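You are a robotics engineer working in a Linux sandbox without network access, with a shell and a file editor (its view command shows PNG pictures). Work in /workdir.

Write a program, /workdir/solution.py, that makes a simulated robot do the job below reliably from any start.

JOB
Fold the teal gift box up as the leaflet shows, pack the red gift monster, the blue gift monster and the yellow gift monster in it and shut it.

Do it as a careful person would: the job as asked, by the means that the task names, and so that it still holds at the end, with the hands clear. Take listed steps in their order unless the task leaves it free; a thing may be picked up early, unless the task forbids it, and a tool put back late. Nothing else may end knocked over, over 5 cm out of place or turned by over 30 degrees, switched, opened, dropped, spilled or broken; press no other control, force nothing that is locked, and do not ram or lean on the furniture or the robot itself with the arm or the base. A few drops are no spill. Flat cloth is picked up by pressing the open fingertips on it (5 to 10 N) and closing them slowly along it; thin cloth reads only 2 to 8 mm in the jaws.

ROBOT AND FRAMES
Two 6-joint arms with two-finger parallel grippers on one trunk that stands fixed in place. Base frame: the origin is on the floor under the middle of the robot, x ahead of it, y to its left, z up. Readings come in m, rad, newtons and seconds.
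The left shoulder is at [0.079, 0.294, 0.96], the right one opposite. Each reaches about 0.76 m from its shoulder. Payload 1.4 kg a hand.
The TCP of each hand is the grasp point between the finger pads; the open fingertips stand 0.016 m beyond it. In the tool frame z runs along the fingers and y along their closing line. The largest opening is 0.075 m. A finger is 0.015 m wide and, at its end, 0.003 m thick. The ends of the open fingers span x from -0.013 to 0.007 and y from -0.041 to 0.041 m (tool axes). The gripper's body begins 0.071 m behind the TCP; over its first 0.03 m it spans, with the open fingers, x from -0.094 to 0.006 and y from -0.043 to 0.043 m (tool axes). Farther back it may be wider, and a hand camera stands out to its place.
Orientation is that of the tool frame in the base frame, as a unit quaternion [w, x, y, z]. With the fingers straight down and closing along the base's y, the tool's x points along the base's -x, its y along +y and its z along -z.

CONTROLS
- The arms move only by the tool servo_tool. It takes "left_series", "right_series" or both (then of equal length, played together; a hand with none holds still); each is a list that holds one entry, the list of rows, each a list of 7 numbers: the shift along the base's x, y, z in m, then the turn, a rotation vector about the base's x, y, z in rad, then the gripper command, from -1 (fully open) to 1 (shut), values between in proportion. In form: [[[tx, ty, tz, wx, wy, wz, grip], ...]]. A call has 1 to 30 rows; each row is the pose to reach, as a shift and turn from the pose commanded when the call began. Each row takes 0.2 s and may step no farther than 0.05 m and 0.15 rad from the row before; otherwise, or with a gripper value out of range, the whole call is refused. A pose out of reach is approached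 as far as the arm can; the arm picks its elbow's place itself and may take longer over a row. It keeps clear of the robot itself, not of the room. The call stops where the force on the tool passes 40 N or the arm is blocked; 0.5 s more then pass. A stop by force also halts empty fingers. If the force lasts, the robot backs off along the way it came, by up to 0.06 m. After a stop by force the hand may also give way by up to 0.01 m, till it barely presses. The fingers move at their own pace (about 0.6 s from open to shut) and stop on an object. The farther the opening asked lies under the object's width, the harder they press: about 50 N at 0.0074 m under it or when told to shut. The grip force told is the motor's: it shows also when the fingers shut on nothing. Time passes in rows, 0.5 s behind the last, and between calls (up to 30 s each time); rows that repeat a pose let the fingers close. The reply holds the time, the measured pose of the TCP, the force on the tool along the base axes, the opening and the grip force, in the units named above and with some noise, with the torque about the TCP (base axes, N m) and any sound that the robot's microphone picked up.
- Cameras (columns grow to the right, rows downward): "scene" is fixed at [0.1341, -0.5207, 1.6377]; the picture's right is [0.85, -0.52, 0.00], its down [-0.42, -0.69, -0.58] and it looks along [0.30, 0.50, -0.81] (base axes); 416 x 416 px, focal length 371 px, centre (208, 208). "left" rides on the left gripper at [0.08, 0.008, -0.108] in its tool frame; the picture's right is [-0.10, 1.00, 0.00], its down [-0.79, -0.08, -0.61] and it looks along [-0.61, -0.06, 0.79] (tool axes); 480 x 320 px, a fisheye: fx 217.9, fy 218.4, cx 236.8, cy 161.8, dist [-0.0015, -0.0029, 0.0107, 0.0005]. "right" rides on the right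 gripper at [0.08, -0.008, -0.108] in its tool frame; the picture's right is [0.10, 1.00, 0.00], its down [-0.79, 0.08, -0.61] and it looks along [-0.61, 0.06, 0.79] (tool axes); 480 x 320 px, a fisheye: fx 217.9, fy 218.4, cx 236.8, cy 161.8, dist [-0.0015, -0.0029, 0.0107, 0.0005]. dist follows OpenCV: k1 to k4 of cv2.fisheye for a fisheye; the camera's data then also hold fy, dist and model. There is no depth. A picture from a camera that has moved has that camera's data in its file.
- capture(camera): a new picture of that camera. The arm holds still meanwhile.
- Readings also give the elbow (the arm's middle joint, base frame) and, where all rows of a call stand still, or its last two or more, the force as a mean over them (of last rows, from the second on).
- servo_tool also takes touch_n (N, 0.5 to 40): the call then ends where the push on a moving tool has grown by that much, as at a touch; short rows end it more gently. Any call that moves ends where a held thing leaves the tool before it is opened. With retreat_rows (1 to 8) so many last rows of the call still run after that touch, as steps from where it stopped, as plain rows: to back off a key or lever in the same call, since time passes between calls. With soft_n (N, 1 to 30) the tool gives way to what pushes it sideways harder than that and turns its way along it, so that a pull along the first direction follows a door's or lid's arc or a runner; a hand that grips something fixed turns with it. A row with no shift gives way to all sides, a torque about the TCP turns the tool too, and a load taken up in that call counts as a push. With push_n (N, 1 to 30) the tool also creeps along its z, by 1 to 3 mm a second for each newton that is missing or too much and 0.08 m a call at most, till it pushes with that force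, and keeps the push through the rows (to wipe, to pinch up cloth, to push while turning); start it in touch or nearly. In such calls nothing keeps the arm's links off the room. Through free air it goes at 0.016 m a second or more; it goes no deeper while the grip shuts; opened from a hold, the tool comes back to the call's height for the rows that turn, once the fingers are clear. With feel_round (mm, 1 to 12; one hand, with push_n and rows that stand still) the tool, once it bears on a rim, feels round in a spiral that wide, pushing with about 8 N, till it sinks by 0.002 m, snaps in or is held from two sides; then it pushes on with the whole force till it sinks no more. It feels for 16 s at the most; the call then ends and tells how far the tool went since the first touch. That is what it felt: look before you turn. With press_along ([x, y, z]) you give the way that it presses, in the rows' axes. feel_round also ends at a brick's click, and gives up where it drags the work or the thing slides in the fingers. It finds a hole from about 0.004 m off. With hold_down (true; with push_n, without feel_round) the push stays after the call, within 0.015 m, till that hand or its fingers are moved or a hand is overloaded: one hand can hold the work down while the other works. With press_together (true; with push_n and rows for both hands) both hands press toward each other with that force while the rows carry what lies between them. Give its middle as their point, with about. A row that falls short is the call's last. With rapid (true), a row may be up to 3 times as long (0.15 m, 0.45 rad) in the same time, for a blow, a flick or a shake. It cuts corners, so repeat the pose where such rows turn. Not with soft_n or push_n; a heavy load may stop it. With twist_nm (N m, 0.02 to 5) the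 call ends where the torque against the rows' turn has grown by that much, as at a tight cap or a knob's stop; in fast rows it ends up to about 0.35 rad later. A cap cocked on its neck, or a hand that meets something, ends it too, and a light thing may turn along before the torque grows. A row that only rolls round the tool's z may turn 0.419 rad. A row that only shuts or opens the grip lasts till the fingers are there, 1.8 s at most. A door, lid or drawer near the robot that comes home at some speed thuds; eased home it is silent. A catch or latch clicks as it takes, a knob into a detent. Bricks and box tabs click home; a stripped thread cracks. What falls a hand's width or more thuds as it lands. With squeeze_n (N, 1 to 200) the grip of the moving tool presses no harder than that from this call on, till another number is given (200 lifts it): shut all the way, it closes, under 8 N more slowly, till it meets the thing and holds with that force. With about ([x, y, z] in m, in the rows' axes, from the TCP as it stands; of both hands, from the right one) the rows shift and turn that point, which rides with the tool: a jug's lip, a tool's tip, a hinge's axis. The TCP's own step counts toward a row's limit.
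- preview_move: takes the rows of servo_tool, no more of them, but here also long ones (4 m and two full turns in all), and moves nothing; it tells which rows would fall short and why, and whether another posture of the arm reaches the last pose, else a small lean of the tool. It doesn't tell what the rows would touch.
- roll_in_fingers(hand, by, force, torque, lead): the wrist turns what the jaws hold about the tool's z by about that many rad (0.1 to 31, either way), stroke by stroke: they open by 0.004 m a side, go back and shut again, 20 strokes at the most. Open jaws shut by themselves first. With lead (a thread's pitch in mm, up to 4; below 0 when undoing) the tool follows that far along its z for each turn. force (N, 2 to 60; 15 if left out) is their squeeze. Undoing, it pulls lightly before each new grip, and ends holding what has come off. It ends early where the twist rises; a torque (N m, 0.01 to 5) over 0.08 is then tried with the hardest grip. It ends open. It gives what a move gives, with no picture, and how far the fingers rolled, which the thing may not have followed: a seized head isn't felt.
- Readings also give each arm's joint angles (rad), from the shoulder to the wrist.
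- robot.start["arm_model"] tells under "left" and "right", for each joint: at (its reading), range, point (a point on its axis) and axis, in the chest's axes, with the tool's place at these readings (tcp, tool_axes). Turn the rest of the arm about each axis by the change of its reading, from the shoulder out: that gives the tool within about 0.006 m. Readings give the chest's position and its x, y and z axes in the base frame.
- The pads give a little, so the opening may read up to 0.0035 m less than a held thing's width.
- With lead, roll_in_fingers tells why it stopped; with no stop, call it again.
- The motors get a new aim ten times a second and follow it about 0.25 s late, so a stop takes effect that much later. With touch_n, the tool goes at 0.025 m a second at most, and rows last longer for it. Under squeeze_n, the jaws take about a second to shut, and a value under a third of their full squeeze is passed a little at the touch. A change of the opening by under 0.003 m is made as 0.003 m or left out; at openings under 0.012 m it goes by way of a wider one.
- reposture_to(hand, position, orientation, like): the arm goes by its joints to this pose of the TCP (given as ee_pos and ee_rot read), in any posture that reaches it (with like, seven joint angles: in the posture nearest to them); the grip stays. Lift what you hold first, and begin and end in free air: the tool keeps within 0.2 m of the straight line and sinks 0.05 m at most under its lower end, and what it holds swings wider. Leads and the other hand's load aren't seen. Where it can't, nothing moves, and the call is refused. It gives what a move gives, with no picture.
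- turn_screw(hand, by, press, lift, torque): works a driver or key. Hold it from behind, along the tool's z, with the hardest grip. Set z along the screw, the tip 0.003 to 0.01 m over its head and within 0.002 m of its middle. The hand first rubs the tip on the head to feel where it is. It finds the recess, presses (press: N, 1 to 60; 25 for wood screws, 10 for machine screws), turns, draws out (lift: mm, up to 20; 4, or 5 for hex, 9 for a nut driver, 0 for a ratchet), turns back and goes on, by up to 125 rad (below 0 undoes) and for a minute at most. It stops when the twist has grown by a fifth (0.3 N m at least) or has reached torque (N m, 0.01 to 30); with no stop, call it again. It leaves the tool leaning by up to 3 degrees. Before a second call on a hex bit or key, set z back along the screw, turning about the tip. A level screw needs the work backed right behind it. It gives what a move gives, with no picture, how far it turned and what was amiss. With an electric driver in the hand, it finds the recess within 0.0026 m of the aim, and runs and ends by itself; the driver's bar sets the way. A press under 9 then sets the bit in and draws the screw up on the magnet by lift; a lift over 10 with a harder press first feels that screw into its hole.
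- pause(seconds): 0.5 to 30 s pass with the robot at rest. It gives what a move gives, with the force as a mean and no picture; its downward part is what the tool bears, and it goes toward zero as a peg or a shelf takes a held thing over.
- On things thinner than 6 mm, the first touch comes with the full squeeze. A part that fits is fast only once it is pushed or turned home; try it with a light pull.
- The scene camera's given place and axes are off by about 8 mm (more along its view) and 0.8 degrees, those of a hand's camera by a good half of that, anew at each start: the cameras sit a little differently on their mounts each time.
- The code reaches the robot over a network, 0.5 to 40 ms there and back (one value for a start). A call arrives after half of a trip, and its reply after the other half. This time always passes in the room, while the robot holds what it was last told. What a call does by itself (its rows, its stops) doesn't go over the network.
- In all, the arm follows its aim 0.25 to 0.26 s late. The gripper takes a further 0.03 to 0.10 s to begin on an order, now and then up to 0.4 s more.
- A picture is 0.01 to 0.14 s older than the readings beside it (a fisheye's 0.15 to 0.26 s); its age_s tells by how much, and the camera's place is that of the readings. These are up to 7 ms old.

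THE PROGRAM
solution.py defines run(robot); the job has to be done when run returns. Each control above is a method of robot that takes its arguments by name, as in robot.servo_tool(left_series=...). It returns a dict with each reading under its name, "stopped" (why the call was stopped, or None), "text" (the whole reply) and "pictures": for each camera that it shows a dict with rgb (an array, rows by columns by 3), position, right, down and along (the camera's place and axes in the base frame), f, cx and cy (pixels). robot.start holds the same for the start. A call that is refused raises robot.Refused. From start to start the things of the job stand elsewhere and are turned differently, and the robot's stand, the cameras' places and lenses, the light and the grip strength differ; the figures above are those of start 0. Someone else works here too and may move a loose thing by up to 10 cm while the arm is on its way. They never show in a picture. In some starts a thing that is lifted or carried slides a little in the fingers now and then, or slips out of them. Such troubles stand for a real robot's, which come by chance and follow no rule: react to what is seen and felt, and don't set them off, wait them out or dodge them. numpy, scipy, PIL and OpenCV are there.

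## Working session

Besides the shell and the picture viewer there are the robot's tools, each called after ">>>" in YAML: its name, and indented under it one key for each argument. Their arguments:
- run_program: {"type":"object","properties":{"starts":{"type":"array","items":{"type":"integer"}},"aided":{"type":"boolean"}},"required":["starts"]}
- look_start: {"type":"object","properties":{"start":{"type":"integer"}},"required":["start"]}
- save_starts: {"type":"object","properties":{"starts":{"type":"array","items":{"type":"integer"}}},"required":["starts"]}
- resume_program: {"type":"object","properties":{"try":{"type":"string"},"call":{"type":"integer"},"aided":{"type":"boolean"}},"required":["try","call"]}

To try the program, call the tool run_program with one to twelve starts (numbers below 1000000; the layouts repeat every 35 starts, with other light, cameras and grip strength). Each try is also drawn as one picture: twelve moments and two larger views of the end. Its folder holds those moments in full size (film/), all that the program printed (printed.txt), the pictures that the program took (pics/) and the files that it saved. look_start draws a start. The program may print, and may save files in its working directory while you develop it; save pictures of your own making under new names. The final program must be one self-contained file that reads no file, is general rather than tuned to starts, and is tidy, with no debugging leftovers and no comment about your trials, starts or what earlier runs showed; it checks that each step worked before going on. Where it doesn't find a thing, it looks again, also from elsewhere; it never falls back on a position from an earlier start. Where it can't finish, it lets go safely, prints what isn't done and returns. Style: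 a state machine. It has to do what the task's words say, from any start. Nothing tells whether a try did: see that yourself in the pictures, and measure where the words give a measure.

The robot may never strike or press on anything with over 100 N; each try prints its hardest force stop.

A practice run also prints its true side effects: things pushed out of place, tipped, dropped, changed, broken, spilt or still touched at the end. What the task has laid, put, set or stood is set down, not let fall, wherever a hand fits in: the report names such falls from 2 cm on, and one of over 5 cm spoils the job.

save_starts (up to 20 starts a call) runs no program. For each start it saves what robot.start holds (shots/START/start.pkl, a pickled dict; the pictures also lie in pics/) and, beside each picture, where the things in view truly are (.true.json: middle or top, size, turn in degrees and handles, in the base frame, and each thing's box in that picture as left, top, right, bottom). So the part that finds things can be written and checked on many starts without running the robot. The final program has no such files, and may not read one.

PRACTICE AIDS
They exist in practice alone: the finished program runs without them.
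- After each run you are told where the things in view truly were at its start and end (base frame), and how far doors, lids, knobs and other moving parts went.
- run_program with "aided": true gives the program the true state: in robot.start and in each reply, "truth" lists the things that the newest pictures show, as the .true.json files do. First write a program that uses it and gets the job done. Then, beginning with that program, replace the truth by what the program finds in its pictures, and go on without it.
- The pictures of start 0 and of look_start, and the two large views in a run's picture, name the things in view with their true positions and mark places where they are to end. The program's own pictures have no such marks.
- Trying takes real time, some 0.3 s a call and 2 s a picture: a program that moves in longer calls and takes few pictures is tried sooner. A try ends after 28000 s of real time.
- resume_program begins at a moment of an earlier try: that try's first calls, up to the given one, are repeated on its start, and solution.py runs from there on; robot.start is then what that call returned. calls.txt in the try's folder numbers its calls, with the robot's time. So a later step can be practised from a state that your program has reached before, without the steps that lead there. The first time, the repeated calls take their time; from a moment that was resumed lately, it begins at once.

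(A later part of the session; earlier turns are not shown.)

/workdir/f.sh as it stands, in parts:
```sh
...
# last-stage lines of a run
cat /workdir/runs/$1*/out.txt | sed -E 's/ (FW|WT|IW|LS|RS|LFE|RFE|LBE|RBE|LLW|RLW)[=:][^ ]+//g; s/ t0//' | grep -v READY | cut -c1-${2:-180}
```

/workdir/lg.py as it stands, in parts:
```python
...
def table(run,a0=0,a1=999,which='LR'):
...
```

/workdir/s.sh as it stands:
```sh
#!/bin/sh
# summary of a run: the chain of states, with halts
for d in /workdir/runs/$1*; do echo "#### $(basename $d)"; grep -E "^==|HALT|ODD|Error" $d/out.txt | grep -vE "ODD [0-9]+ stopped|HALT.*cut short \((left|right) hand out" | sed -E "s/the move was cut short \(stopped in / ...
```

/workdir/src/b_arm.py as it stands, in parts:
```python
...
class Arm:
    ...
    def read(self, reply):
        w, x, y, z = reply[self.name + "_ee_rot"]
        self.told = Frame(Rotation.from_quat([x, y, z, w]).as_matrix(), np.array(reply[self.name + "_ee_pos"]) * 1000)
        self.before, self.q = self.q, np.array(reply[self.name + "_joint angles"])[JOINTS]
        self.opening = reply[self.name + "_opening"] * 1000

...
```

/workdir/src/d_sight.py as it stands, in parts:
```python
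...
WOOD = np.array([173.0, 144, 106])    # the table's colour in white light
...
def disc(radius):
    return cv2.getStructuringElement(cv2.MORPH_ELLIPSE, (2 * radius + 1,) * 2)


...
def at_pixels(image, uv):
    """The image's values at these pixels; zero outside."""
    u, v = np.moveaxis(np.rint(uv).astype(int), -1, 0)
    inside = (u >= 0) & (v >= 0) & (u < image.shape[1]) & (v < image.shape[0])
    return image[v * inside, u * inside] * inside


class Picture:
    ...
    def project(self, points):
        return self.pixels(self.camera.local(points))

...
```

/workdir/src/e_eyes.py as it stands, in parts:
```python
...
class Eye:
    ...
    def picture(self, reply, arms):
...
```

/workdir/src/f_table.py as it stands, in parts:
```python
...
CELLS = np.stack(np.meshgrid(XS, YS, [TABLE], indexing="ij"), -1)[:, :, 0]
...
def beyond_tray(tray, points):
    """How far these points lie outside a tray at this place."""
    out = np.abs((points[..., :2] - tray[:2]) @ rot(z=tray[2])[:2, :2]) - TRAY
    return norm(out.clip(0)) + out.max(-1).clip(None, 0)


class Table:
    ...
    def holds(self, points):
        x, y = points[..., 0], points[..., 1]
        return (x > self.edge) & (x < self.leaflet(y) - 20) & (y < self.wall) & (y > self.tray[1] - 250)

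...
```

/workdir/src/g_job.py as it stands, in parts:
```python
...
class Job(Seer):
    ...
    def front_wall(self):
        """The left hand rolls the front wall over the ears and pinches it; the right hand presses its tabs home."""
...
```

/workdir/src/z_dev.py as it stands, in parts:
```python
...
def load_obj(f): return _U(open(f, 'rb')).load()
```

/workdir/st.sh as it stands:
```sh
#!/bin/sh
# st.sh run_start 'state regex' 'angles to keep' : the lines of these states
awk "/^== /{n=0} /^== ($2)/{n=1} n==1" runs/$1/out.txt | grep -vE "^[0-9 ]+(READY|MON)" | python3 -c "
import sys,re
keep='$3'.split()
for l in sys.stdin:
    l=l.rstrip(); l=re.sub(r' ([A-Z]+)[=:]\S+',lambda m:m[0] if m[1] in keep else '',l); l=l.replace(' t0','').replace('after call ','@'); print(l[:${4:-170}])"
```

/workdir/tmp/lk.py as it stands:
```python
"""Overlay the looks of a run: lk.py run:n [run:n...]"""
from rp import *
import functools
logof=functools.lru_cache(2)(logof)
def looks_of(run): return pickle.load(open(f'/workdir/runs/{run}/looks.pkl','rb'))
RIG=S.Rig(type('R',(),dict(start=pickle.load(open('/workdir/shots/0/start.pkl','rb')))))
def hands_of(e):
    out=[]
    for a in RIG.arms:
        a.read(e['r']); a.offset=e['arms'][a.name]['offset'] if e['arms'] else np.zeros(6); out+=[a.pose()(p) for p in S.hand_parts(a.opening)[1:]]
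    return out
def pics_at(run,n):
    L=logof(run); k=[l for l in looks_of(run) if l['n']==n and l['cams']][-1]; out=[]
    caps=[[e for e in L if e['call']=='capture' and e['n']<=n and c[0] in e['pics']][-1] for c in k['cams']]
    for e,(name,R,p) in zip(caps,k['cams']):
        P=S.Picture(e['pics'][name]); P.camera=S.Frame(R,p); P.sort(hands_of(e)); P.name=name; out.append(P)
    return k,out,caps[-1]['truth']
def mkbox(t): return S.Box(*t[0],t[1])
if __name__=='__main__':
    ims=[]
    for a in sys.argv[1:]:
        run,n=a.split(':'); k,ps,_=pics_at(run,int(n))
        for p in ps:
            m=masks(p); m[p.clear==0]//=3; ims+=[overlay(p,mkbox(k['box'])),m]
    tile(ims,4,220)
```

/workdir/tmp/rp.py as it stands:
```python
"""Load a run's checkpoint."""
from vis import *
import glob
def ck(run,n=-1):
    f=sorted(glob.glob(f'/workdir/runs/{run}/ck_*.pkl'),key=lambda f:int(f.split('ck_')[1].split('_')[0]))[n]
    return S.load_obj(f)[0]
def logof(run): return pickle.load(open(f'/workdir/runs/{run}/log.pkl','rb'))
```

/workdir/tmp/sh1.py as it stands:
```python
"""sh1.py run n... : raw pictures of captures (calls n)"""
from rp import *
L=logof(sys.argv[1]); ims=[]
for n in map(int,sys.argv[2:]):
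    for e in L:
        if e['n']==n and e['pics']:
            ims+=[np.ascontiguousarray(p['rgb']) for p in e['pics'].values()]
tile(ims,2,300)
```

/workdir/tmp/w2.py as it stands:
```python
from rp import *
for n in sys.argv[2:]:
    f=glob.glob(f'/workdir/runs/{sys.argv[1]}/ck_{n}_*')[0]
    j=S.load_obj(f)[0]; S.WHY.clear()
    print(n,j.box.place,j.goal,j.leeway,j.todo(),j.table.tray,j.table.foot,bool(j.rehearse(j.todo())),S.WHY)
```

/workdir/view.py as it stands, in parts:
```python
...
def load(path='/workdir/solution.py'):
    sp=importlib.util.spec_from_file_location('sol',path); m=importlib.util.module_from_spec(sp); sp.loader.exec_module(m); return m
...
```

```bash
cd /workdir; ./s.sh 097_start70 900; ./s.sh 097_start77 900;  awk '/^== /{n=0} /^== (drag|press_wing)/{n=1} n==1' runs/097_start70/out.txt | grep -E "^==|taken|dragged|LOOK" | tail -42 | sed -E 's/ (FW|WT|IW|LS|RS|LFE|RFE|LBE|RBE|LLW|RLW|BW)[=:][^ ]+//g' | cut -c1-150; cd tmp; python3 w2.py 097_start70 $(grep -E "^== drag" ../runs/097_start70/out.txt | tail -10 | awk '{print $5}') | cut -c1-330
```

```text
#### 097_start70
push@24 push@35 push@46 study@57 sides@73 pSL@98 pSR@116 tELf@132 fELf@144 fELb@158 tERf@172 fERf@184 fERb@199 drag@214 tip@225 FW@236 [255 cc] drag@261 rWL@273 pWL@287 drag@300 drag@312 drag@324 drag@336 drag@348 drag@360 drag@372 drag@384 drag@396 drag@408 
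== END ('drag',) after call 408 t=740.5 box [364 156 742] -93 t0 FW=90 WT=82 IW=97 LS=92 LFE=90? LBE=89 LLW=94 RS=91 RFE=90? RBE=90
#### 097_start77
push@24 push@35 push@46 study@57 sides@73 pSL@98 pSR@114 tELf@131 fELf@143 fELb@157 tERf@172 fERf@184 fERb@198 drag@213 tip@224 FW@235 [254 cc] drag@260 rWL@271 pWL@285 drag@298 drag@310 rWR@321 pWR@335 drag@348 BW@360 LF@371 red@382 blue@406 yellow@430 shut@454 
== END ('done',) after call 473 t=793.5 box [437  46 741] 1 t0 FW=90 WT=83 IW=97 BW=88 LID=95 LF=84 LS=91 LFE=90 LBE=90? LLW=95 RS=92? RFE=90 RBE=90 RLW=94?
266 taken (-1, 0, 0, 1) -> [385. 170. -90.]: L tip(-81 -3 20) err(4 -3 -7) F(-1 0 0) g3.2 | box [479 105 742] -91 t0
268 dragged: L tip(-130 -98 27) err(7 -1 1) F(-4 1 -1) g2.4 | box [383 153 746] -91 t3
273 LOOK [3.3 5.8 0.9] 89267 0 | box [383 153 742] -91 t0
== press_wing left after call 287 t=477.9
300 LOOK [4.7 4.7 0.5] 62444 0 | box [385 157 742] -91 t0
== drag after call 300 t=495.5
305 taken (-1, 0, 0, 1) -> [370. 175. -90.]: L tip(-82 -4 23) err(2 -4 -3) F(-1 1 3) g3.8 | box [383 150 741] -93 t0
307 dragged: L tip(-89 -19 28) err(8 1 2) F(-4 0 -2) g2.8 | box [372 156 745] -91 t2
312 LOOK [3.2 5.7 0.5] 87103 2 | box [372 157 742] -91 t0
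== drag after call 312 t=529.0
317 taken (-1, 0, 0, 1) -> [370. 175. -90.]: L tip(-82 -4 24) err(3 -4 -2) F(-1 1 1) g3.5 | box [369 148 741] -93 t0
319 dragged: L tip(-85 -7 29) err(11 -1 2) F(-4 1 -3) g2.4 | box [367 150 744] -92 t2
324 LOOK [4.5 5.  1.4] 85861 0 | box [366 154 742] -93 t0
== drag after call 324 t=558.7
329 taken (-1, 0, 0, 1) -> [370. 175. -90.]: L tip(-82 -5 25) err(3 -5 -1) F(-1 1 1) g3.8 | box [363 146 741] -95 t0
331 dragged: L tip(-89 -6 28) err(12 -2 2) F(-4 1 -3) g2.4 | box [363 152 744] -93 t1
336 LOOK [3.3 4.6 0.5] 85583 0 | box [363 154 742] -93 t0
== drag after call 336 t=583.4
341 taken (-1, 0, 0, 1) -> [370. 175. -90.]: L tip(-83 -5 23) err(2 -5 -3) F(-1 1 4) g3.8 | box [361 147 741] -95 t0
343 dragged: L tip(-91 -0 28) err(10 1 2) F(-4 1 -3) g2.4 | box [367 153 744] -93 t2
348 LOOK [4.2 4.8 1.4] 85921 0 | box [367 155 742] -94 t0
== drag after call 348 t=608.4
353 taken (-1, 0, 0, 1) -> [370. 175. -90.]: L tip(-83 -6 24) err(2 -5 -2) F(-1 1 2) g3.8 | box [363 147 741] -96 t0
355 dragged: L tip(-89 -8 30) err(11 -2 4) F(-4 1 -4) g2.4 | box [363 154 744] -94 t2
360 LOOK [4.2 6.3 1.4] 85923 7 | box [363 154 742] -95 t0
== drag after call 360 t=633.2
365 taken (-1, 0, 0, 1) -> [370. 175. -90.]: L tip(-83 -6 23) err(2 -6 -3) F(-1 1 4) g3.5 | box [361 148 741] -96 t0
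367 dragged: L tip(-90 -6 28) err(9 -3 2) F(-4 1 -1) g2.4 | box [363 154 744] -94 t2
372 LOOK [4.2 4.5 0.8] 85519 0 | box [363 155 742] -94 t0
== drag after call 372 t=660.1
377 taken (-1, 0, 0, 1) -> [370. 175. -90.]: L tip(-84 -5 25) err(2 -5 -2) F(-1 1 2) g3.2 | box [359 147 741] -96 t0
379 dragged: L tip(-91 -8 28) err(9 -5 2) F(-4 1 -0) g2.4 | box [359 153 743] -94 t1
384 LOOK [4.  4.4 1.1] 84195 0 | box [359 154 742] -94 t0
== drag after call 384 t=687.2
389 taken (-1, 0, 0, 1) -> [370. 175. -90.]: L tip(-84 -5 24) err(2 -5 -2) F(-1 1 2) g3.2 | box [357 146 741] -95 t0
391 dragged: L tip(-93 -2 26) err(9 -4 0) F(-4 0 -1) g2.4 | box [362 154 742] -93 t0
396 LOOK [4.  4.7 0.6] 86184 2 | box [363 155 742] -93 t0
== drag after call 396 t=713.3
401 taken (-1, 0, 0, 1) -> [370. 175. -90.]: L tip(-84 -5 24) err(2 -5 -2) F(-1 1 2) g3.2 | box [361 148 741] -94 t0
403 dragged: L tip(-93 -3 28) err(8 -2 2) F(-4 1 -2) g2.4 | box [364 156 743] -93 t1
408 LOOK [3.7 5.8 0.9] 86561 0 | box [364 156 742] -93 t0
== drag after call 408 t=740.5
300 [389.653 161.664 -90.497] [370 175 -90] 35 ('raise_wing', 'right') [520. -90.  21.] [898.235 921.765] False [(('raise_wing', 'right'), 'the right arm would come too near something at [570.   8. 819.]'), (('raise_wing', 'right'), 'the right arm would come too near something at [569.   9. 818.]'), (('raise_wing', 'right'), 'th
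312 [375.176 162.692 -90.467] [370 175 -90] 37 ('raise_wing', 'right') [520. -90.  21.] [898.235 921.765] False [(('raise_wing', 'right'), 'the right arm would come too near something at [556.   9. 819.]'), (('raise_wing', 'right'), 'the right arm would come too near something at [555.  10. 818.]'), (('raise_wing', 'right'), 'th
324 [370.526 159.03  -91.638] [370 175 -90] 39 ('raise_wing', 'right') [520. -90.  21.] [898.235 921.765] False []
336 [366.3   158.617 -92.519] [370 175 -90] 41 ('raise_wing', 'right') [520. -90.  21.] [898.235 921.765] False []
348 [371.153 159.809 -92.588] [370 175 -90] 43 ('raise_wing', 'right') [520. -90.  21.] [898.235 921.765] False []
360 [367.213 160.308 -93.584] [370 175 -90] 45 ('raise_wing', 'right') [520. -90.  21.] [898.235 921.765] False []
372 [367.17  159.545 -93.15 ] [370 175 -90] 47 ('raise_wing', 'right') [520. -90.  21.] [898.235 921.765] False []
384 [363.005 158.411 -92.872] [370 175 -90] 49 ('raise_wing', 'right') [520. -90.  21.] [898.235 921.765] False []
396 [366.975 159.72  -92.417] [370 175 -90] 51 ('raise_wing', 'right') [520. -90.  21.] [898.235 921.765] False []
408 [367.658 161.808 -92.104] [370 175 -90] 53 ('raise_wing', 'right') [520. -90.  21.] [898.235 921.765] False []
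```

```bash
cd /workdir; ./s.sh 097_start79 700 | head -2; ./st.sh 097_start79 "turn_ear right|fold_ear right front" "RS RFE" 150 | head -40; ./st.sh 097_start80 "front_wall|seat" "FW WT IW LS RS" 170 | sed -E 's/box \[[^]]*\] //' | cut -c1-150
```

```text
#### 097_start79
study@24 sides@44 pSL@69 pSR@85 tELf@103 fELf@115 fELb@130 drag@145 tERf@156 tERf@168 drag@180 tERf@192 fERf@204 fERb@219 tip@235 FW@246 [265 cc] drag@271 rWL@282 pWL@296 rWR@309 pWR@323 drag@336 BW@348 LF@359 red@370 blue@394 yellow@418 shut@442 
== turn_ear right front @156 t=238.6
161 taken (60, 0, 0): R tip(120 -104 28) err(5 -4 -1) F(-0 1 -0) g2.1 | box [383 140 743] -95 t1 RS=89 RFE=-42
162 turned: R tip(58 -95 34) err(-2 -5 2) F(1 0 1) g2.1 | box [383 139 741] -95 RS=83 RFE=53
168 LOOK [-4.5  0.   0.3] 124348 0 | box [383 139 741] -95 RS=83 RFE=13
== turn_ear right front @168 t=258.6
173 taken (60, 0, 0): R tip(82 -109 32) err(-1 -1 3) F(0 0 -1) g2.1 | box [384 137 742] -96 RS=86 RFE=11
174 turned: R tip(60 -92 36) err(1 -2 4) F(-1 0 -1) g2.1 | box [384 137 741] -96 RS=83 RFE=53
180 LOOK [-3.9  1.3  0.5] 124160 0 | box [384 136 741] -96 RS=83 RFE=15
== turn_ear right front @192 t=294.4
197 taken (76, 0, 0): R tip(81 -110 27) err(-1 -2 -2) F(0 0 0) g2.1 | box [393 153 741] -75 RS=85 RFE=14
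198 turned: R tip(54 -79 33) err(-2 1 0) F(0 -0 -2) g2.1 | box [393 153 741] -75 RS=84 RFE=74
204 LOOK [-3.8 -0.6  0.3] 123834 0 | box [393 153 741] -75 RS=84 RFE=34
== fold_ear right front @204 t=311.3
210 beside: R tip(109 -112 21) err(-2 4 2) F(-0 -0 -2) g30.1 | box [395 151 741] -75 RS=84 RFE=34
211 begun: R tip(92 -112 22) err(-9 5 4) F(0 1 -1) g56.0 | box [395 151 741] -75 RS=83 RFE=56
212 swept: R tip(92 -63 28) err(-7 7 4) F(2 0 1) g57.0 | box [395 151 741] -75 RS=87 RFE=125
213 pinched: R tip(95 -59 28) err(4 -3 3) F(-1 0 0) g5.6 | box [395 150 742] -76 RS=81 RFE=172
219 LOOK [-3.4 -0.6  1. ] 120580 0 | box [395 150 741] -76 RS=87 RFE=92
== front_wall @208 t=301.2
213 ready: L tip(-27 -140 20) err(-2 -1 -3) F(-0 -0 3) g75.0 R tip(15 31 2) err(2 -4 -1) F(-1 1 -13) g0.0 | -77 FW=20 LS=88 RS=90
214 first: L tip(-24 -42 82) err(1 0 -1) F(0 3 -1) g45.4 | -77 FW=91 WT=7 IW=5 LS=88 RS=90
215 second: L tip(-30 -171 50) err(-5 -3 -2) F(0 0 1) g0.0 | -77 FW=40 LS=88 RS=90
216 upright: L tip(-23 -86 90) err(2 2 -2) F(-0 2 1) g39.3 | -77 FW=91 WT=8 IW=6 LS=88 RS=90
217 up: L tip(-23 -73 67) err(2 2 -3) F(-0 2 -2) g74.8 | -77 FW=91 WT=62 IW=13 LS=88 RS=90
218 level: L tip(-24 -74 43) err(1 -3 -3) F(-0 -0 -4) g74.9 | -77 FW=91 WT=98 IW=15 LS=90 RS=90
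219 over: L tip(-23 -67 21) err(2 7 -3) F(-0 -2 -2) g44.7 | -77 FW=90 WT=97 IW=50 LS=90 RS=90
220 pinched 3: L tip(-24 -70 8) err(2 1 3) F(0 0 -2) g8.5 | -77 FW=90 WT=70 IW=110 LS=90 RS=90
225 above: R tip(63 -64 65) err(-2 3 1) F(-1 -0 -1) g0.0 | -77 t1 FW=90 WT=71 IW=109 LS=90 RS=90
227 press 9: R tip(65 -67 53) err(0 -0 -1) F(-2 1 -11) g0.0 L tip(-25 -69 8) err(2 1 3) F(-0 -0 -1) g11.6 | -77 FW=90 WT=70 IW=108 LS=90 RS=90
228 press 15: R tip(65 -68 50) err(1 -1 -3) F(-2 1 -17) g0.0 L tip(-25 -69 8) err(2 1 3) F(-0 -0 -1) g11.7 | -77 FW=90 WT=70 IW=108 LS=90 RS=90
231 above: R tip(64 -63 64) err(-1 -1 -0) F(-1 -0 -2) g0.0 | -77 FW=90 WT=70 IW=108 LS=90 RS=90
233 press 9: R tip(68 -66 52) err(2 -4 -1) F(-2 1 -10) g0.0 L tip(-25 -69 8) err(2 1 3) F(-0 -0 -1) g11.7 | -77 FW=90 WT=70 IW=108 LS=90 RS=90
234 press 15: R tip(68 -67 50) err(3 -5 -2) F(-2 1 -16) g0.0 L tip(-25 -69 8) err(2 1 3) F(-0 -0 -1) g11.7 | -77 FW=90 WT=70 IW=108 LS=90 RS=90
237 above: R tip(65 -71 64) err(-0 1 -0) F(-0 -0 -1) g0.0 | -77 FW=90 WT=70 IW=108 LS=90 RS=90
239 press 9: R tip(67 -72 53) err(2 0 0) F(-0 0 -9) g0.0 L tip(-25 -69 8) err(2 1 3) F(-0 -0 -1) g11.7 | -77 FW=90 WT=70 IW=108 LS=90 RS=90
240 press 15: R tip(68 -72 52) err(3 0 -1) F(-1 1 -15) g0.0 L tip(-25 -69 8) err(2 1 3) F(-0 -0 -1) g11.7 | -77 FW=90 WT=70 IW=108 LS=90 RS=90
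246 LOOK [  7.6 -14.3  -2.2] 83460 0 WT:81/70 IW:97/108 | -77 FW=90 WT=70 IW=108 LS=90 RS=90
== seat @246 t=363.2
252 above: L tip(-19 -64 65) err(1 2 1) F(-0 0 0) g0.0 | -77 FW=90 WT=70 IW=108 LS=90 RS=90
254 press 9: L tip(-22 -64 56) err(-2 2 3) F(1 1 -10) g0.0 | -77 FW=90 WT=70 IW=107 LS=90 RS=90
255 press 15: L tip(-22 -64 56) err(-2 2 3) F(1 1 -17) g0.0 | -77 FW=90 WT=70 IW=107 LS=90 RS=90
260 above: L tip(-16 -55 67) err(4 6 3) F(-0 0 1) g0.0 | -77 FW=90 WT=70 IW=107 LS=90 RS=90
262 press 9: L tip(-23 -57 39) err(-3 4 -14) F(-1 0 -2) g0.0 | -77 FW=90 WT=70 IW=107 LS=90 RS=90
263 press 15: L tip(-32 -57 25) err(-11 4 -28) F(-2 0 -0) g0.0 | -77 FW=90 WT=70 IW=107 LS=90 RS=90
266 above: L tip(-20 -69 64) err(-0 1 0) F(0 0 -1) g0.0 | -77 FW=52 WT=52 IW=64 LS=90 RS=90
268 press 9: L tip(-22 -69 55) err(-2 2 2) F(1 0 -10) g0.0 | -77 FW=51 WT=51 IW=71 LS=90 RS=90
269 press 15: L tip(-22 -68 55) err(-2 3 2) F(1 1 -16) g0.0 | -77 FW=52 WT=47 IW=75 LS=90 RS=90
275 LOOK [  5.3 -13.8  -2. ] 91215 0 WT:31/48 IW:78/64 | -77 FW=51 WT=48 IW=64 LS=90 RS=90
== front_wall @275 t=397.5
280 ready: L tip(-32 -89 46) err(-2 -2 -3) F(0 -0 1) g74.7 R tip(13 41 3) err(1 -5 -0) F(-1 1 -13) g0.0 | -77 FW=51 WT=51 IW=64 LS=90 RS=90
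281 propped: L tip(-32 -49 54) err(-4 7 4) F(1 3 1) g44.4 | -79 FW=91 WT=51 IW=64 LS=90 RS=90
282 over: L tip(-28 -49 15) err(-2 6 -7) F(0 1 1) g41.6 | -79 FW=85 WT=63 IW=76 LS=90 RS=90
283 pinched 3: L tip(-27 -63 8) err(0 8 3) F(1 -1 -2) g8.7 | -79 FW=90 WT=69 IW=111 LS=90 RS=90
288 above: R tip(65 -67 63) err(-0 0 -1) F(-0 -0 -0) g0.0 | -77 t1 FW=90 WT=71 IW=109 LS=90 RS=90
   ODD 290 {'heard': 'click, click'}
290 press 9: R tip(65 -69 51) err(0 -2 -2) F(-0 0 -9) g0.0 L tip(-27 -66 8) err(0 4 3) F(0 -0 -1) g11.7 | -77 FW=90 WT=84 IW=95 LS=90 RS=90
296 LOOK [  8.1 -13.9  -2.1] 82556 0 | -77 FW=89 WT=84 IW=95 LS=90 RS=90
```

```bash
cd /workdir; python3 - <<'E'
import glob,re
for d in sorted(glob.glob('runs/09[037]_*')+glob.glob('runs/089_*')):
    T=open(d+'/out.txt').read()
    for blk in re.findall(r'== front_wall.*?(?=\n==)',T,re.S):
        p=re.findall(r'pinched \d: L tip\(\S+ (\S+) (\S+)\) err\(\S+ (\S+) ',blk); a=re.search(r'above.*WT=(\d+)\?? IW=(\d+)',blk)
        q=re.findall(r'(\d+) press (\d+): R tip\(\S+ (\S+) (\S+)\).*?L tip\(\S+ (\S+) \S+ err\(\S+ (\S+) .*?WT=(\d+)\?? IW=(\d+)',blk); c=re.findall(r"ODD (\d+) \{'heard",blk)
        if q: print(d[5:8],d[-2:],'pinch y,z,err',*p[-1],'| WT,IW',*(a.groups() if a else ()),'| R',*q[0][2:4],'L',*q[0][4:6],'>',*q[0][6:],'| presses',len(q),'click',[int(x)-int(q[0][0]) for x in c])
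E
```

```text
089 45 pinch y,z,err -69 9 1 | WT,IW 71 109 | R -70 50 L -70 0 > 83 96 | presses 1 click [0]
089 48 pinch y,z,err -71 7 -0 | WT,IW 74 107 | R -72 52 L -71 -0 > 86 94 | presses 1 click [0]
089 50 pinch y,z,err -68 11 3 | WT,IW 70 110 | R -65 53 L -69 2 > 84 95 | presses 1 click [0]
089 51 pinch y,z,err -66 9 4 | WT,IW 71 109 | R -65 52 L -68 2 > 83 97 | presses 1 click [0]
089 52 pinch y,z,err -68 8 3 | WT,IW 71 109 | R -67 53 L -69 2 > 84 95 | presses 1 click [0]
089 54 pinch y,z,err -70 9 1 | WT,IW 70 110 | R -71 50 L -71 -0 > 87 93 | presses 1 click [0]
089 55 pinch y,z,err -69 8 2 | WT,IW 72 108 | R -69 52 L -70 1 > 84 96 | presses 1 click [0]
090 41 pinch y,z,err -69 7 2 | WT,IW 71 109 | R -69 53 L -69 1 > 70 108 | presses 6 click []
090 41 pinch y,z,err -63 6 7 | WT,IW 71 109 | R -69 52 L -68 2 > 84 96 | presses 1 click [0]
090 50 pinch y,z,err -69 10 2 | WT,IW 71 110 | R -73 53 L -69 2 > 83 96 | presses 1 click [0]
090 56 pinch y,z,err -69 8 2 | WT,IW 71 110 | R -66 51 L -69 1 > 84 95 | presses 1 click [0]
090 58 pinch y,z,err -66 8 4 | WT,IW 72 109 | R -68 53 L -68 3 > 84 95 | presses 1 click [0]
090 59 pinch y,z,err -68 9 3 | WT,IW 72 108 | R -62 52 L -69 2 > 83 96 | presses 1 click [0]
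090 62 pinch y,z,err -68 6 2 | WT,IW 71 109 | R -67 52 L -69 1 > 83 96 | presses 1 click [0]
090 65 pinch y,z,err -68 8 2 | WT,IW 71 109 | R -74 51 L -69 1 > 86 93 | presses 1 click [0]
090 67 pinch y,z,err -68 8 2 | WT,IW 71 109 | R -71 52 L -68 2 > 82 97 | presses 1 click [0]
093 41 pinch y,z,err -68 8 2 | WT,IW 71 109 | R -69 52 L -70 0 > 84 96 | presses 1 click [0]
093 51 pinch y,z,err -67 9 3 | WT,IW 72 109 | R -70 51 L -69 2 > 83 96 | presses 1 click [0]
093 60 pinch y,z,err -70 9 -0 | WT,IW 70 110 | R -72 52 L -70 -0 > 83 96 | presses 1 click [0]
093 63 pinch y,z,err -67 6 3 | WT,IW 73 107 | R -64 52 L -69 2 > 81 98 | presses 1 click [0]
093 65 pinch y,z,err -68 6 2 | WT,IW 71 109 | R -67 53 L -68 2 > 70 108 | presses 6 click []
093 65 pinch y,z,err -63 7 7 | WT,IW 72 108 | R -68 52 L -68 2 > 84 95 | presses 1 click [0]
093 68 pinch y,z,err -66 7 4 | WT,IW 71 109 | R -69 53 L -68 2 > 85 94 | presses 1 click [0]
093 69 pinch y,z,err -68 9 2 | WT,IW 72 108 | R -62 52 L -68 2 > 84 96 | presses 1 click [0]
097 70 pinch y,z,err -67 9 3 | WT,IW 73 107 | R -73 51 L -69 1 > 82 97 | presses 1 click [0]
097 71 pinch y,z,err -69 8 1 | WT,IW 72 109 | R -67 51 L -69 1 > 84 95 | presses 1 click [0]
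097 72 pinch y,z,err -67 9 3 | WT,IW 73 107 | R -67 52 L -68 2 > 86 93 | presses 1 click [0]
097 73 pinch y,z,err -67 11 3 | WT,IW 72 108 | R -67 53 L -68 2 > 84 96 | presses 1 click [0]
097 74 pinch y,z,err -68 7 2 | WT,IW 71 109 | R -72 52 L -68 2 > 85 94 | presses 1 click [0]
097 75 pinch y,z,err -68 9 2 | WT,IW 72 109 | R -62 52 L -69 1 > 84 96 | presses 1 click [0]
097 76 pinch y,z,err -66 8 5 | WT,IW 72 109 | R -68 54 L -67 4 > 85 94 | presses 1 click [0]
097 77 pinch y,z,err -69 9 1 | WT,IW 71 109 | R -72 50 L -69 1 > 82 97 | presses 1 click [0]
097 78 pinch y,z,err -66 9 4 | WT,IW 71 109 | R -68 51 L -66 4 > 84 96 | presses 1 click [0]
097 79 pinch y,z,err -70 8 1 | WT,IW 72 108 | R -71 52 L -70 1 > 84 95 | presses 1 click [0]
097 80 pinch y,z,err -70 8 1 | WT,IW 71 109 | R -67 53 L -69 1 > 70 108 | presses 6 click []
097 80 pinch y,z,err -63 8 8 | WT,IW 71 109 | R -69 51 L -66 4 > 84 95 | presses 1 click [0]
097 81 pinch y,z,err -67 8 3 | WT,IW 71 109 | R -68 53 L -69 1 > 85 95 | presses 1 click [0]
```

```bash
cd /workdir; for s in 75 81; do grep -B4 -A5 "HALT" runs/097_start$s/out.txt | grep -E "MON|HALT" | cut -c1-150; done; ./s.sh 097_start71 900 | cut -c150-; ./s.sh 097_start75 900| cut -c150-; grep -B3 -A3 HALT runs/097_start71/out.txt | sed -E 's/ (FW|WT|IW|LS|RS|LFE|RFE|LBE|RBE|LLW|RLW)[=:][^ ]+//g' | cut -c1-150;  grep -B3 -A2 HALT runs/097_start73/out.txt | cut -c1-100; grep -h " MON " runs/097_start7[1-9]/out.txt | grep "'blue', 'red', 'yellow'" | awk -F'|' '{print $2}' | awk 'NR%2==0' | head -12
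```

```text
421 MON y[-71, -177] r[-44, 31] b[33, 40] ['blue', 'red'] | [-41, 33, 19] [36, 39, 18] [-71, -176, 20]
425 MON r[-51, 29] b[31, 40] y[-76, -179] ['blue', 'red'] | [-41, 33, 19] [36, 39, 18] [-71, -176, 20]
428 MON r[-51, 29] b[31, 40] ['blue', 'red'] | [-41, 33, 19] [36, 39, 18] [-71, -176, 20]
   HALT 428 the yellow monster is not where it was
435 MON r[-45, 30] b[33, 47] y[-72, -176] ['blue', 'red'] | [-41, 33, 19] [36, 39, 18] [-71, -176, 20]
439 MON r[-51, 29] b[30, 39] y[-75, -177] ['blue', 'red'] | [-41, 33, 19] [36, 39, 18] [-71, -176, 20]
442 MON r[-51, 29] b[26, 34] y[-77, -177] ['blue', 'red'] | [-41, 33, 19] [36, 39, 18] [-71, -176, 20]
382 MON y[12, -191] r[-38, 36] b[39, 44] ['blue', 'red'] | [-36, 38, 19] [38, 45, 18] [16, -193, 20]
386 MON r[-40, 33] b[36, 41] y[13, -200] ['blue', 'red'] | [-36, 38, 19] [38, 45, 18] [16, -193, 20]
389 MON r[-42, 23] b[36, 41] y[23, -228] ['blue', 'red'] | [-36, 38, 19] [38, 45, 18] [30, -218, 20]
   HALT 389 the yellow monster is not where it was
396 MON r[-38, 35] b[38, 43] y[26, -219] ['blue', 'red'] | [-36, 38, 19] [38, 45, 18] [30, -218, 20]
400 MON r[-41, 29] b[37, 36] y[24, -223] ['blue', 'red'] | [-36, 38, 19] [38, 45, 18] [30, -218, 20]
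403 MON r[-42, 22] b[32, 30] y[20, -229] ['blue', 'red'] | [-36, 38, 19] [38, 45, 18] [30, -218, 20]

@258 rWL@269 pWL@283 rWR@296 pWR@310 drag@323 BW@335 LF@346 red@357 blue@381 yellow@405 shut@429 [433 the box is not as it was] shut@440 
 RLW=94?

262 pWL@276 drag@289 rWR@301 pWR@315 drag@328 BW@340 drag@351 LF@362 red@373 blue@397 yellow@421 [428 the yellow monster is not where it was] yellow@435 shut@459 
90 RLW=95?
429 MON r[-41, 38] b[31, 40] y[-7, -6] ['blue', 'red', 'yellow'] | [-38, 47, 19] [36, 43, 18] [-1, 2, 19]
== shut after call 429 t=695.9
433 READY [-14.3   6.9   1.4] 38814 2972 LF:64/60 | 
   HALT 433 the box is not as it was
440 LOOK [-13.8   8.9   1.9] 87355 0 | box [443  44 741] -3 t0 BW=30 LF=60
440 MON r[-44, 40] b[30, 34] y[-8, -5] ['blue', 'red', 'yellow'] | [-38, 47, 19] [36, 43, 18] [-1, 2, 19]
== shut after call 440 t=708.0
377 LOOK [-2.6  7.   2.3] 37959 420 LF:65/61 LS:96/89 LBE:96/90 LLW:99/94 RS:98/92 RBE:98/90 | box [
381 put: R tip(34 32 9) err(-4 -2 -1) F(0 0 1) g28.5 | box [450  41 741] -1 t0 FW=90 WT=84 IW=96 BW=
382 open: R tip(35 34 10) err(-3 -1 -1) F(0 0 0) g56.5 | box [450  41 741] -1 t0 FW=90 WT=84 IW=96 B
   HALT 382 the right hand cannot reach [484.  77. 855.]
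389 LOOK [-2.9  8.6  2.1] 91268 297 LF:65/61 LS:97/89 LBE:96/90 LLW:99/94 | box [450  41 741] -1 t0 
389 MON y[119, -287] r[-48, 30] b[28, 25] ['blue', 'red'] | [-43, 39, 19] [36, 37, 18] [134, -293, 2
 [-38, 47, 19] [36, 43, 18] [-1, 2, 19]
 [-33, 45, 19] [40, 42, 18] [3, -4, 19]
 [-43, 40, 19] [35, 36, 18] [-5, -2, 19]
 [-40, 37, 19] [40, 42, 18] [1, -2, 19]
 [-41, 33, 19] [36, 39, 18] [-5, -16, 19]
 [-42, 29, 19] [34, 29, 18] [-4, -16, 19]
 [-42, 33, 19] [34, 38, 18] [0, 3, 19]
 [-46, 32, 19] [39, 33, 18] [-4, -16, 19]
 [-35, 48, 19] [37, 42, 18] [-2, 2, 19]
```

```bash
cd /workdir/tmp; cat mb.py | head -30; python3 sh1.py 097_start75 428 442; python3 - <<'E'
import cv2
a=cv2.imread('/workdir/tmp/a.png'); print(a.shape)
E
```

```text
"""blob statistics of monsters and look-alikes in logged pictures"""
import sys,glob,pickle; sys.path.insert(0,'/workdir/tmp'); sys.path.insert(0,'/workdir')
import numpy as np,cv2, solution as S
from lk import hands_of
out=[]
for run in sys.argv[1:]:
    L=pickle.load(open(f'/workdir/runs/{run}/log.pkl','rb')); ck=sorted(glob.glob(f'/workdir/runs/{run}/ck_*.pkl'),key=lambda f:int(f.split('ck_')[1].split('_')[0]))
    if not ck: continue
    job=S.load_obj(ck[-1])[0]; eyes={e.name:e for e in job.eyes}
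    for e in L:
        if e['call']!='capture' or not e['arms'] or not (e['tag'].startswith(('pack','shut')) or e['tag']=='inspect' and e['n']%3==0): continue
        for a in job.arms: a.read(e['r']); a.sent_q=e['arms'][a.name]['sent']
        name=list(e['pics'])[0]; p=eyes[name].picture({'pictures':e['pics']},job.arms)
        balance=np.median(np.vstack([p.rgb[(p.wood>0)&(p.rgb[...,0]<245)],S.WOOD]),0)
        rgb=p.rgb*S.WOOD/S.WOOD[0]*balance[0]/balance; r,g,b=np.moveaxis(rgb,-1,0)
        uv=p.project(S.CELLS+(0,0,S.MONSTER)); M=[np.array(t['centre'])*1000 for k,t in e['truth'].items() if k.startswith('gift monster')]
        for c,m in {"red":(r>1.7*g+8)&(b>0.6*g),"blue":(b>1.45*r+8)&(b>1.25*g),"yellow":(b<0.54*g-4)&(g>0.5*r)}.items():
            m=S.at_pixels(cv2.morphologyEx(np.uint8(m),cv2.MORPH_OPEN,S.disc(1)),uv).astype(np.uint8)
            n,bl=cv2.connectedComponents(cv2.morphologyEx(m,cv2.MORPH_CLOSE,S.disc(2)))
            for i in range(1,n):
                w=(bl==i)&(m>0)
                if w.sum()<15: continue
                h=cv2.moments(cv2.convexHull(np.float32(S.CELLS[w][:,:2]))); mid=np.array([h['m10'],h['m01']])/(h['m00']+1e-6)
                if not job.table.holds(mid): continue
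                col=np.median(np.stack([S.at_pixels(x,uv[w]) for x in (r,g,b)],-1),0)
                ring=np.r_[mid,760]+[(32*S.cos(a),32*S.sin(a),0) for a in range(0,360,30)]
                out.append((run,e['n'],name,c,h['m00'],w.sum()*25,col[1]/col[0],col[2]/max(col[1],1),col.max(),min([S.norm(x[:2]-mid) for x in M]+[999]),S.beyond_tray(job.table.tray,mid),bool(S.at_pixels(p.clear,p.project(ring)).all()),S.norm(p.camera.p-np.r_[mid,760]),*mid))
pickle.dump(out,open(f'/workdir/tmp/mb_{sys.argv[1]}.pkl','wb'))
(300, 900, 3)
```

View /workdir/tmp/a.png

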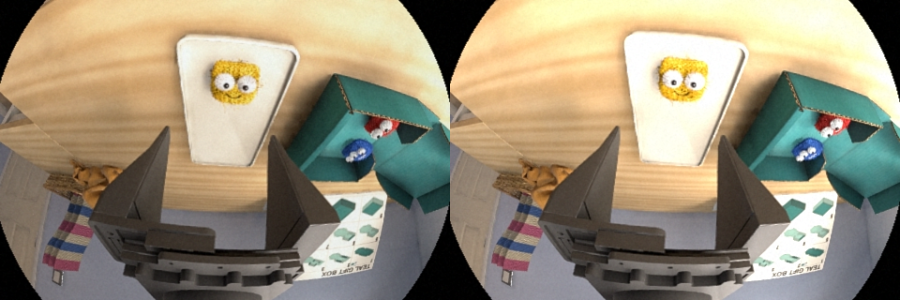

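```bash
cd /workdir/tmp; cat > my.py <<'E'
"""yellow purity and area of the yellow monster in all close pictures"""
import sys,glob,pickle; sys.path.insert(0,'/workdir/tmp'); sys.path.insert(0,'/workdir')
import numpy as np,cv2, solution as S
for run in sorted(glob.glob('/workdir/runs/'+sys.argv[1]+'*')):
    L=pickle.load(open(f'{run}/log.pkl','rb')); ck=sorted(glob.glob(f'{run}/ck_*.pkl'),key=lambda f:int(f.split('ck_')[1].split('_')[0]))
    job=S.load_obj(ck[-1])[0]; eyes={e.name:e for e in job.eyes}; out=[]
    for e in L:
        if e['call']!='capture' or not e['tag'].startswith('pack') or 'right' not in e['pics']: continue
        for a in job.arms: a.read(e['r']); a.sent_q=e['arms'][a.name]['sent']
        p=eyes['right'].picture({'pictures':e['pics']},job.arms)
        balance=np.median(np.vstack([p.rgb[(p.wood>0)&(p.rgb[...,0]<245)],S.WOOD]),0)
        rgb=p.rgb*S.WOOD/S.WOOD[0]*balance[0]/balance; r,g,b=np.moveaxis(rgb,-1,0)
        uv=p.project(S.CELLS+(0,0,S.MONSTER)); c=e['tag'].split()[1]
        m={"red":(r>1.7*g+8)&(b>0.6*g),"blue":(b>1.45*r+8)&(b>1.25*g),"yellow":(b<0.54*g-4)&(g>0.5*r)}[c]
        m=S.at_pixels(cv2.morphologyEx(np.uint8(m),cv2.MORPH_OPEN,S.disc(1)),uv).astype(np.uint8)*job.table.holds(S.CELLS)
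        n,bl=cv2.connectedComponents(cv2.morphologyEx(np.uint8(m),cv2.MORPH_CLOSE,S.disc(2)))
        for i in range(1,n):
            w=(bl==i)&(m>0)
            if w.sum()<12: continue
            h=cv2.moments(cv2.convexHull(np.float32(S.CELLS[w][:,:2]))); mid=np.array([h['m10'],h['m01']])/(h['m00']+1e-6)
            if S.beyond_tray(job.table.tray,mid)>0: continue
            out.append(f"{c[0]}{h['m00']/100:.0f}"+(f"/{S.at_pixels(g-b>0.44*r,uv[w]).mean():.2f}" if c=='yellow' else ''))
    print(run[-2:],*out)
E
python3 my.py 097
```

```text
70
71 r10 r11 b10 b12 y12/0.88 y13/0.97
72 r11 r12 b11 b14 y10/0.98 y14/0.95
73 r14 r15 b12 b14 y12/0.96 y16/0.97
74 r15 r17 b16 b18 y15/0.90 y15/0.95
75 r15 r17 b15 b18 y14/0.91 y4/0.95 y4/0.88 y16/0.93 y16/1.00
76 r15 r16 b15 b17 y15/0.88 y18/0.92
77 r15 r17 b12 b17 y9/0.97 y11/1.00
78 r16 r18 b14 b17 y15/0.93 y18/0.91
79 r15 r14 b12 b13 y14/0.95 y14/0.90
80 r10 r14 b11 b14 y10/0.96 y12/1.00
81 r14 r14 b16 b15 y12/0.93 y14/0.98 y13/0.95 y14/0.93
```

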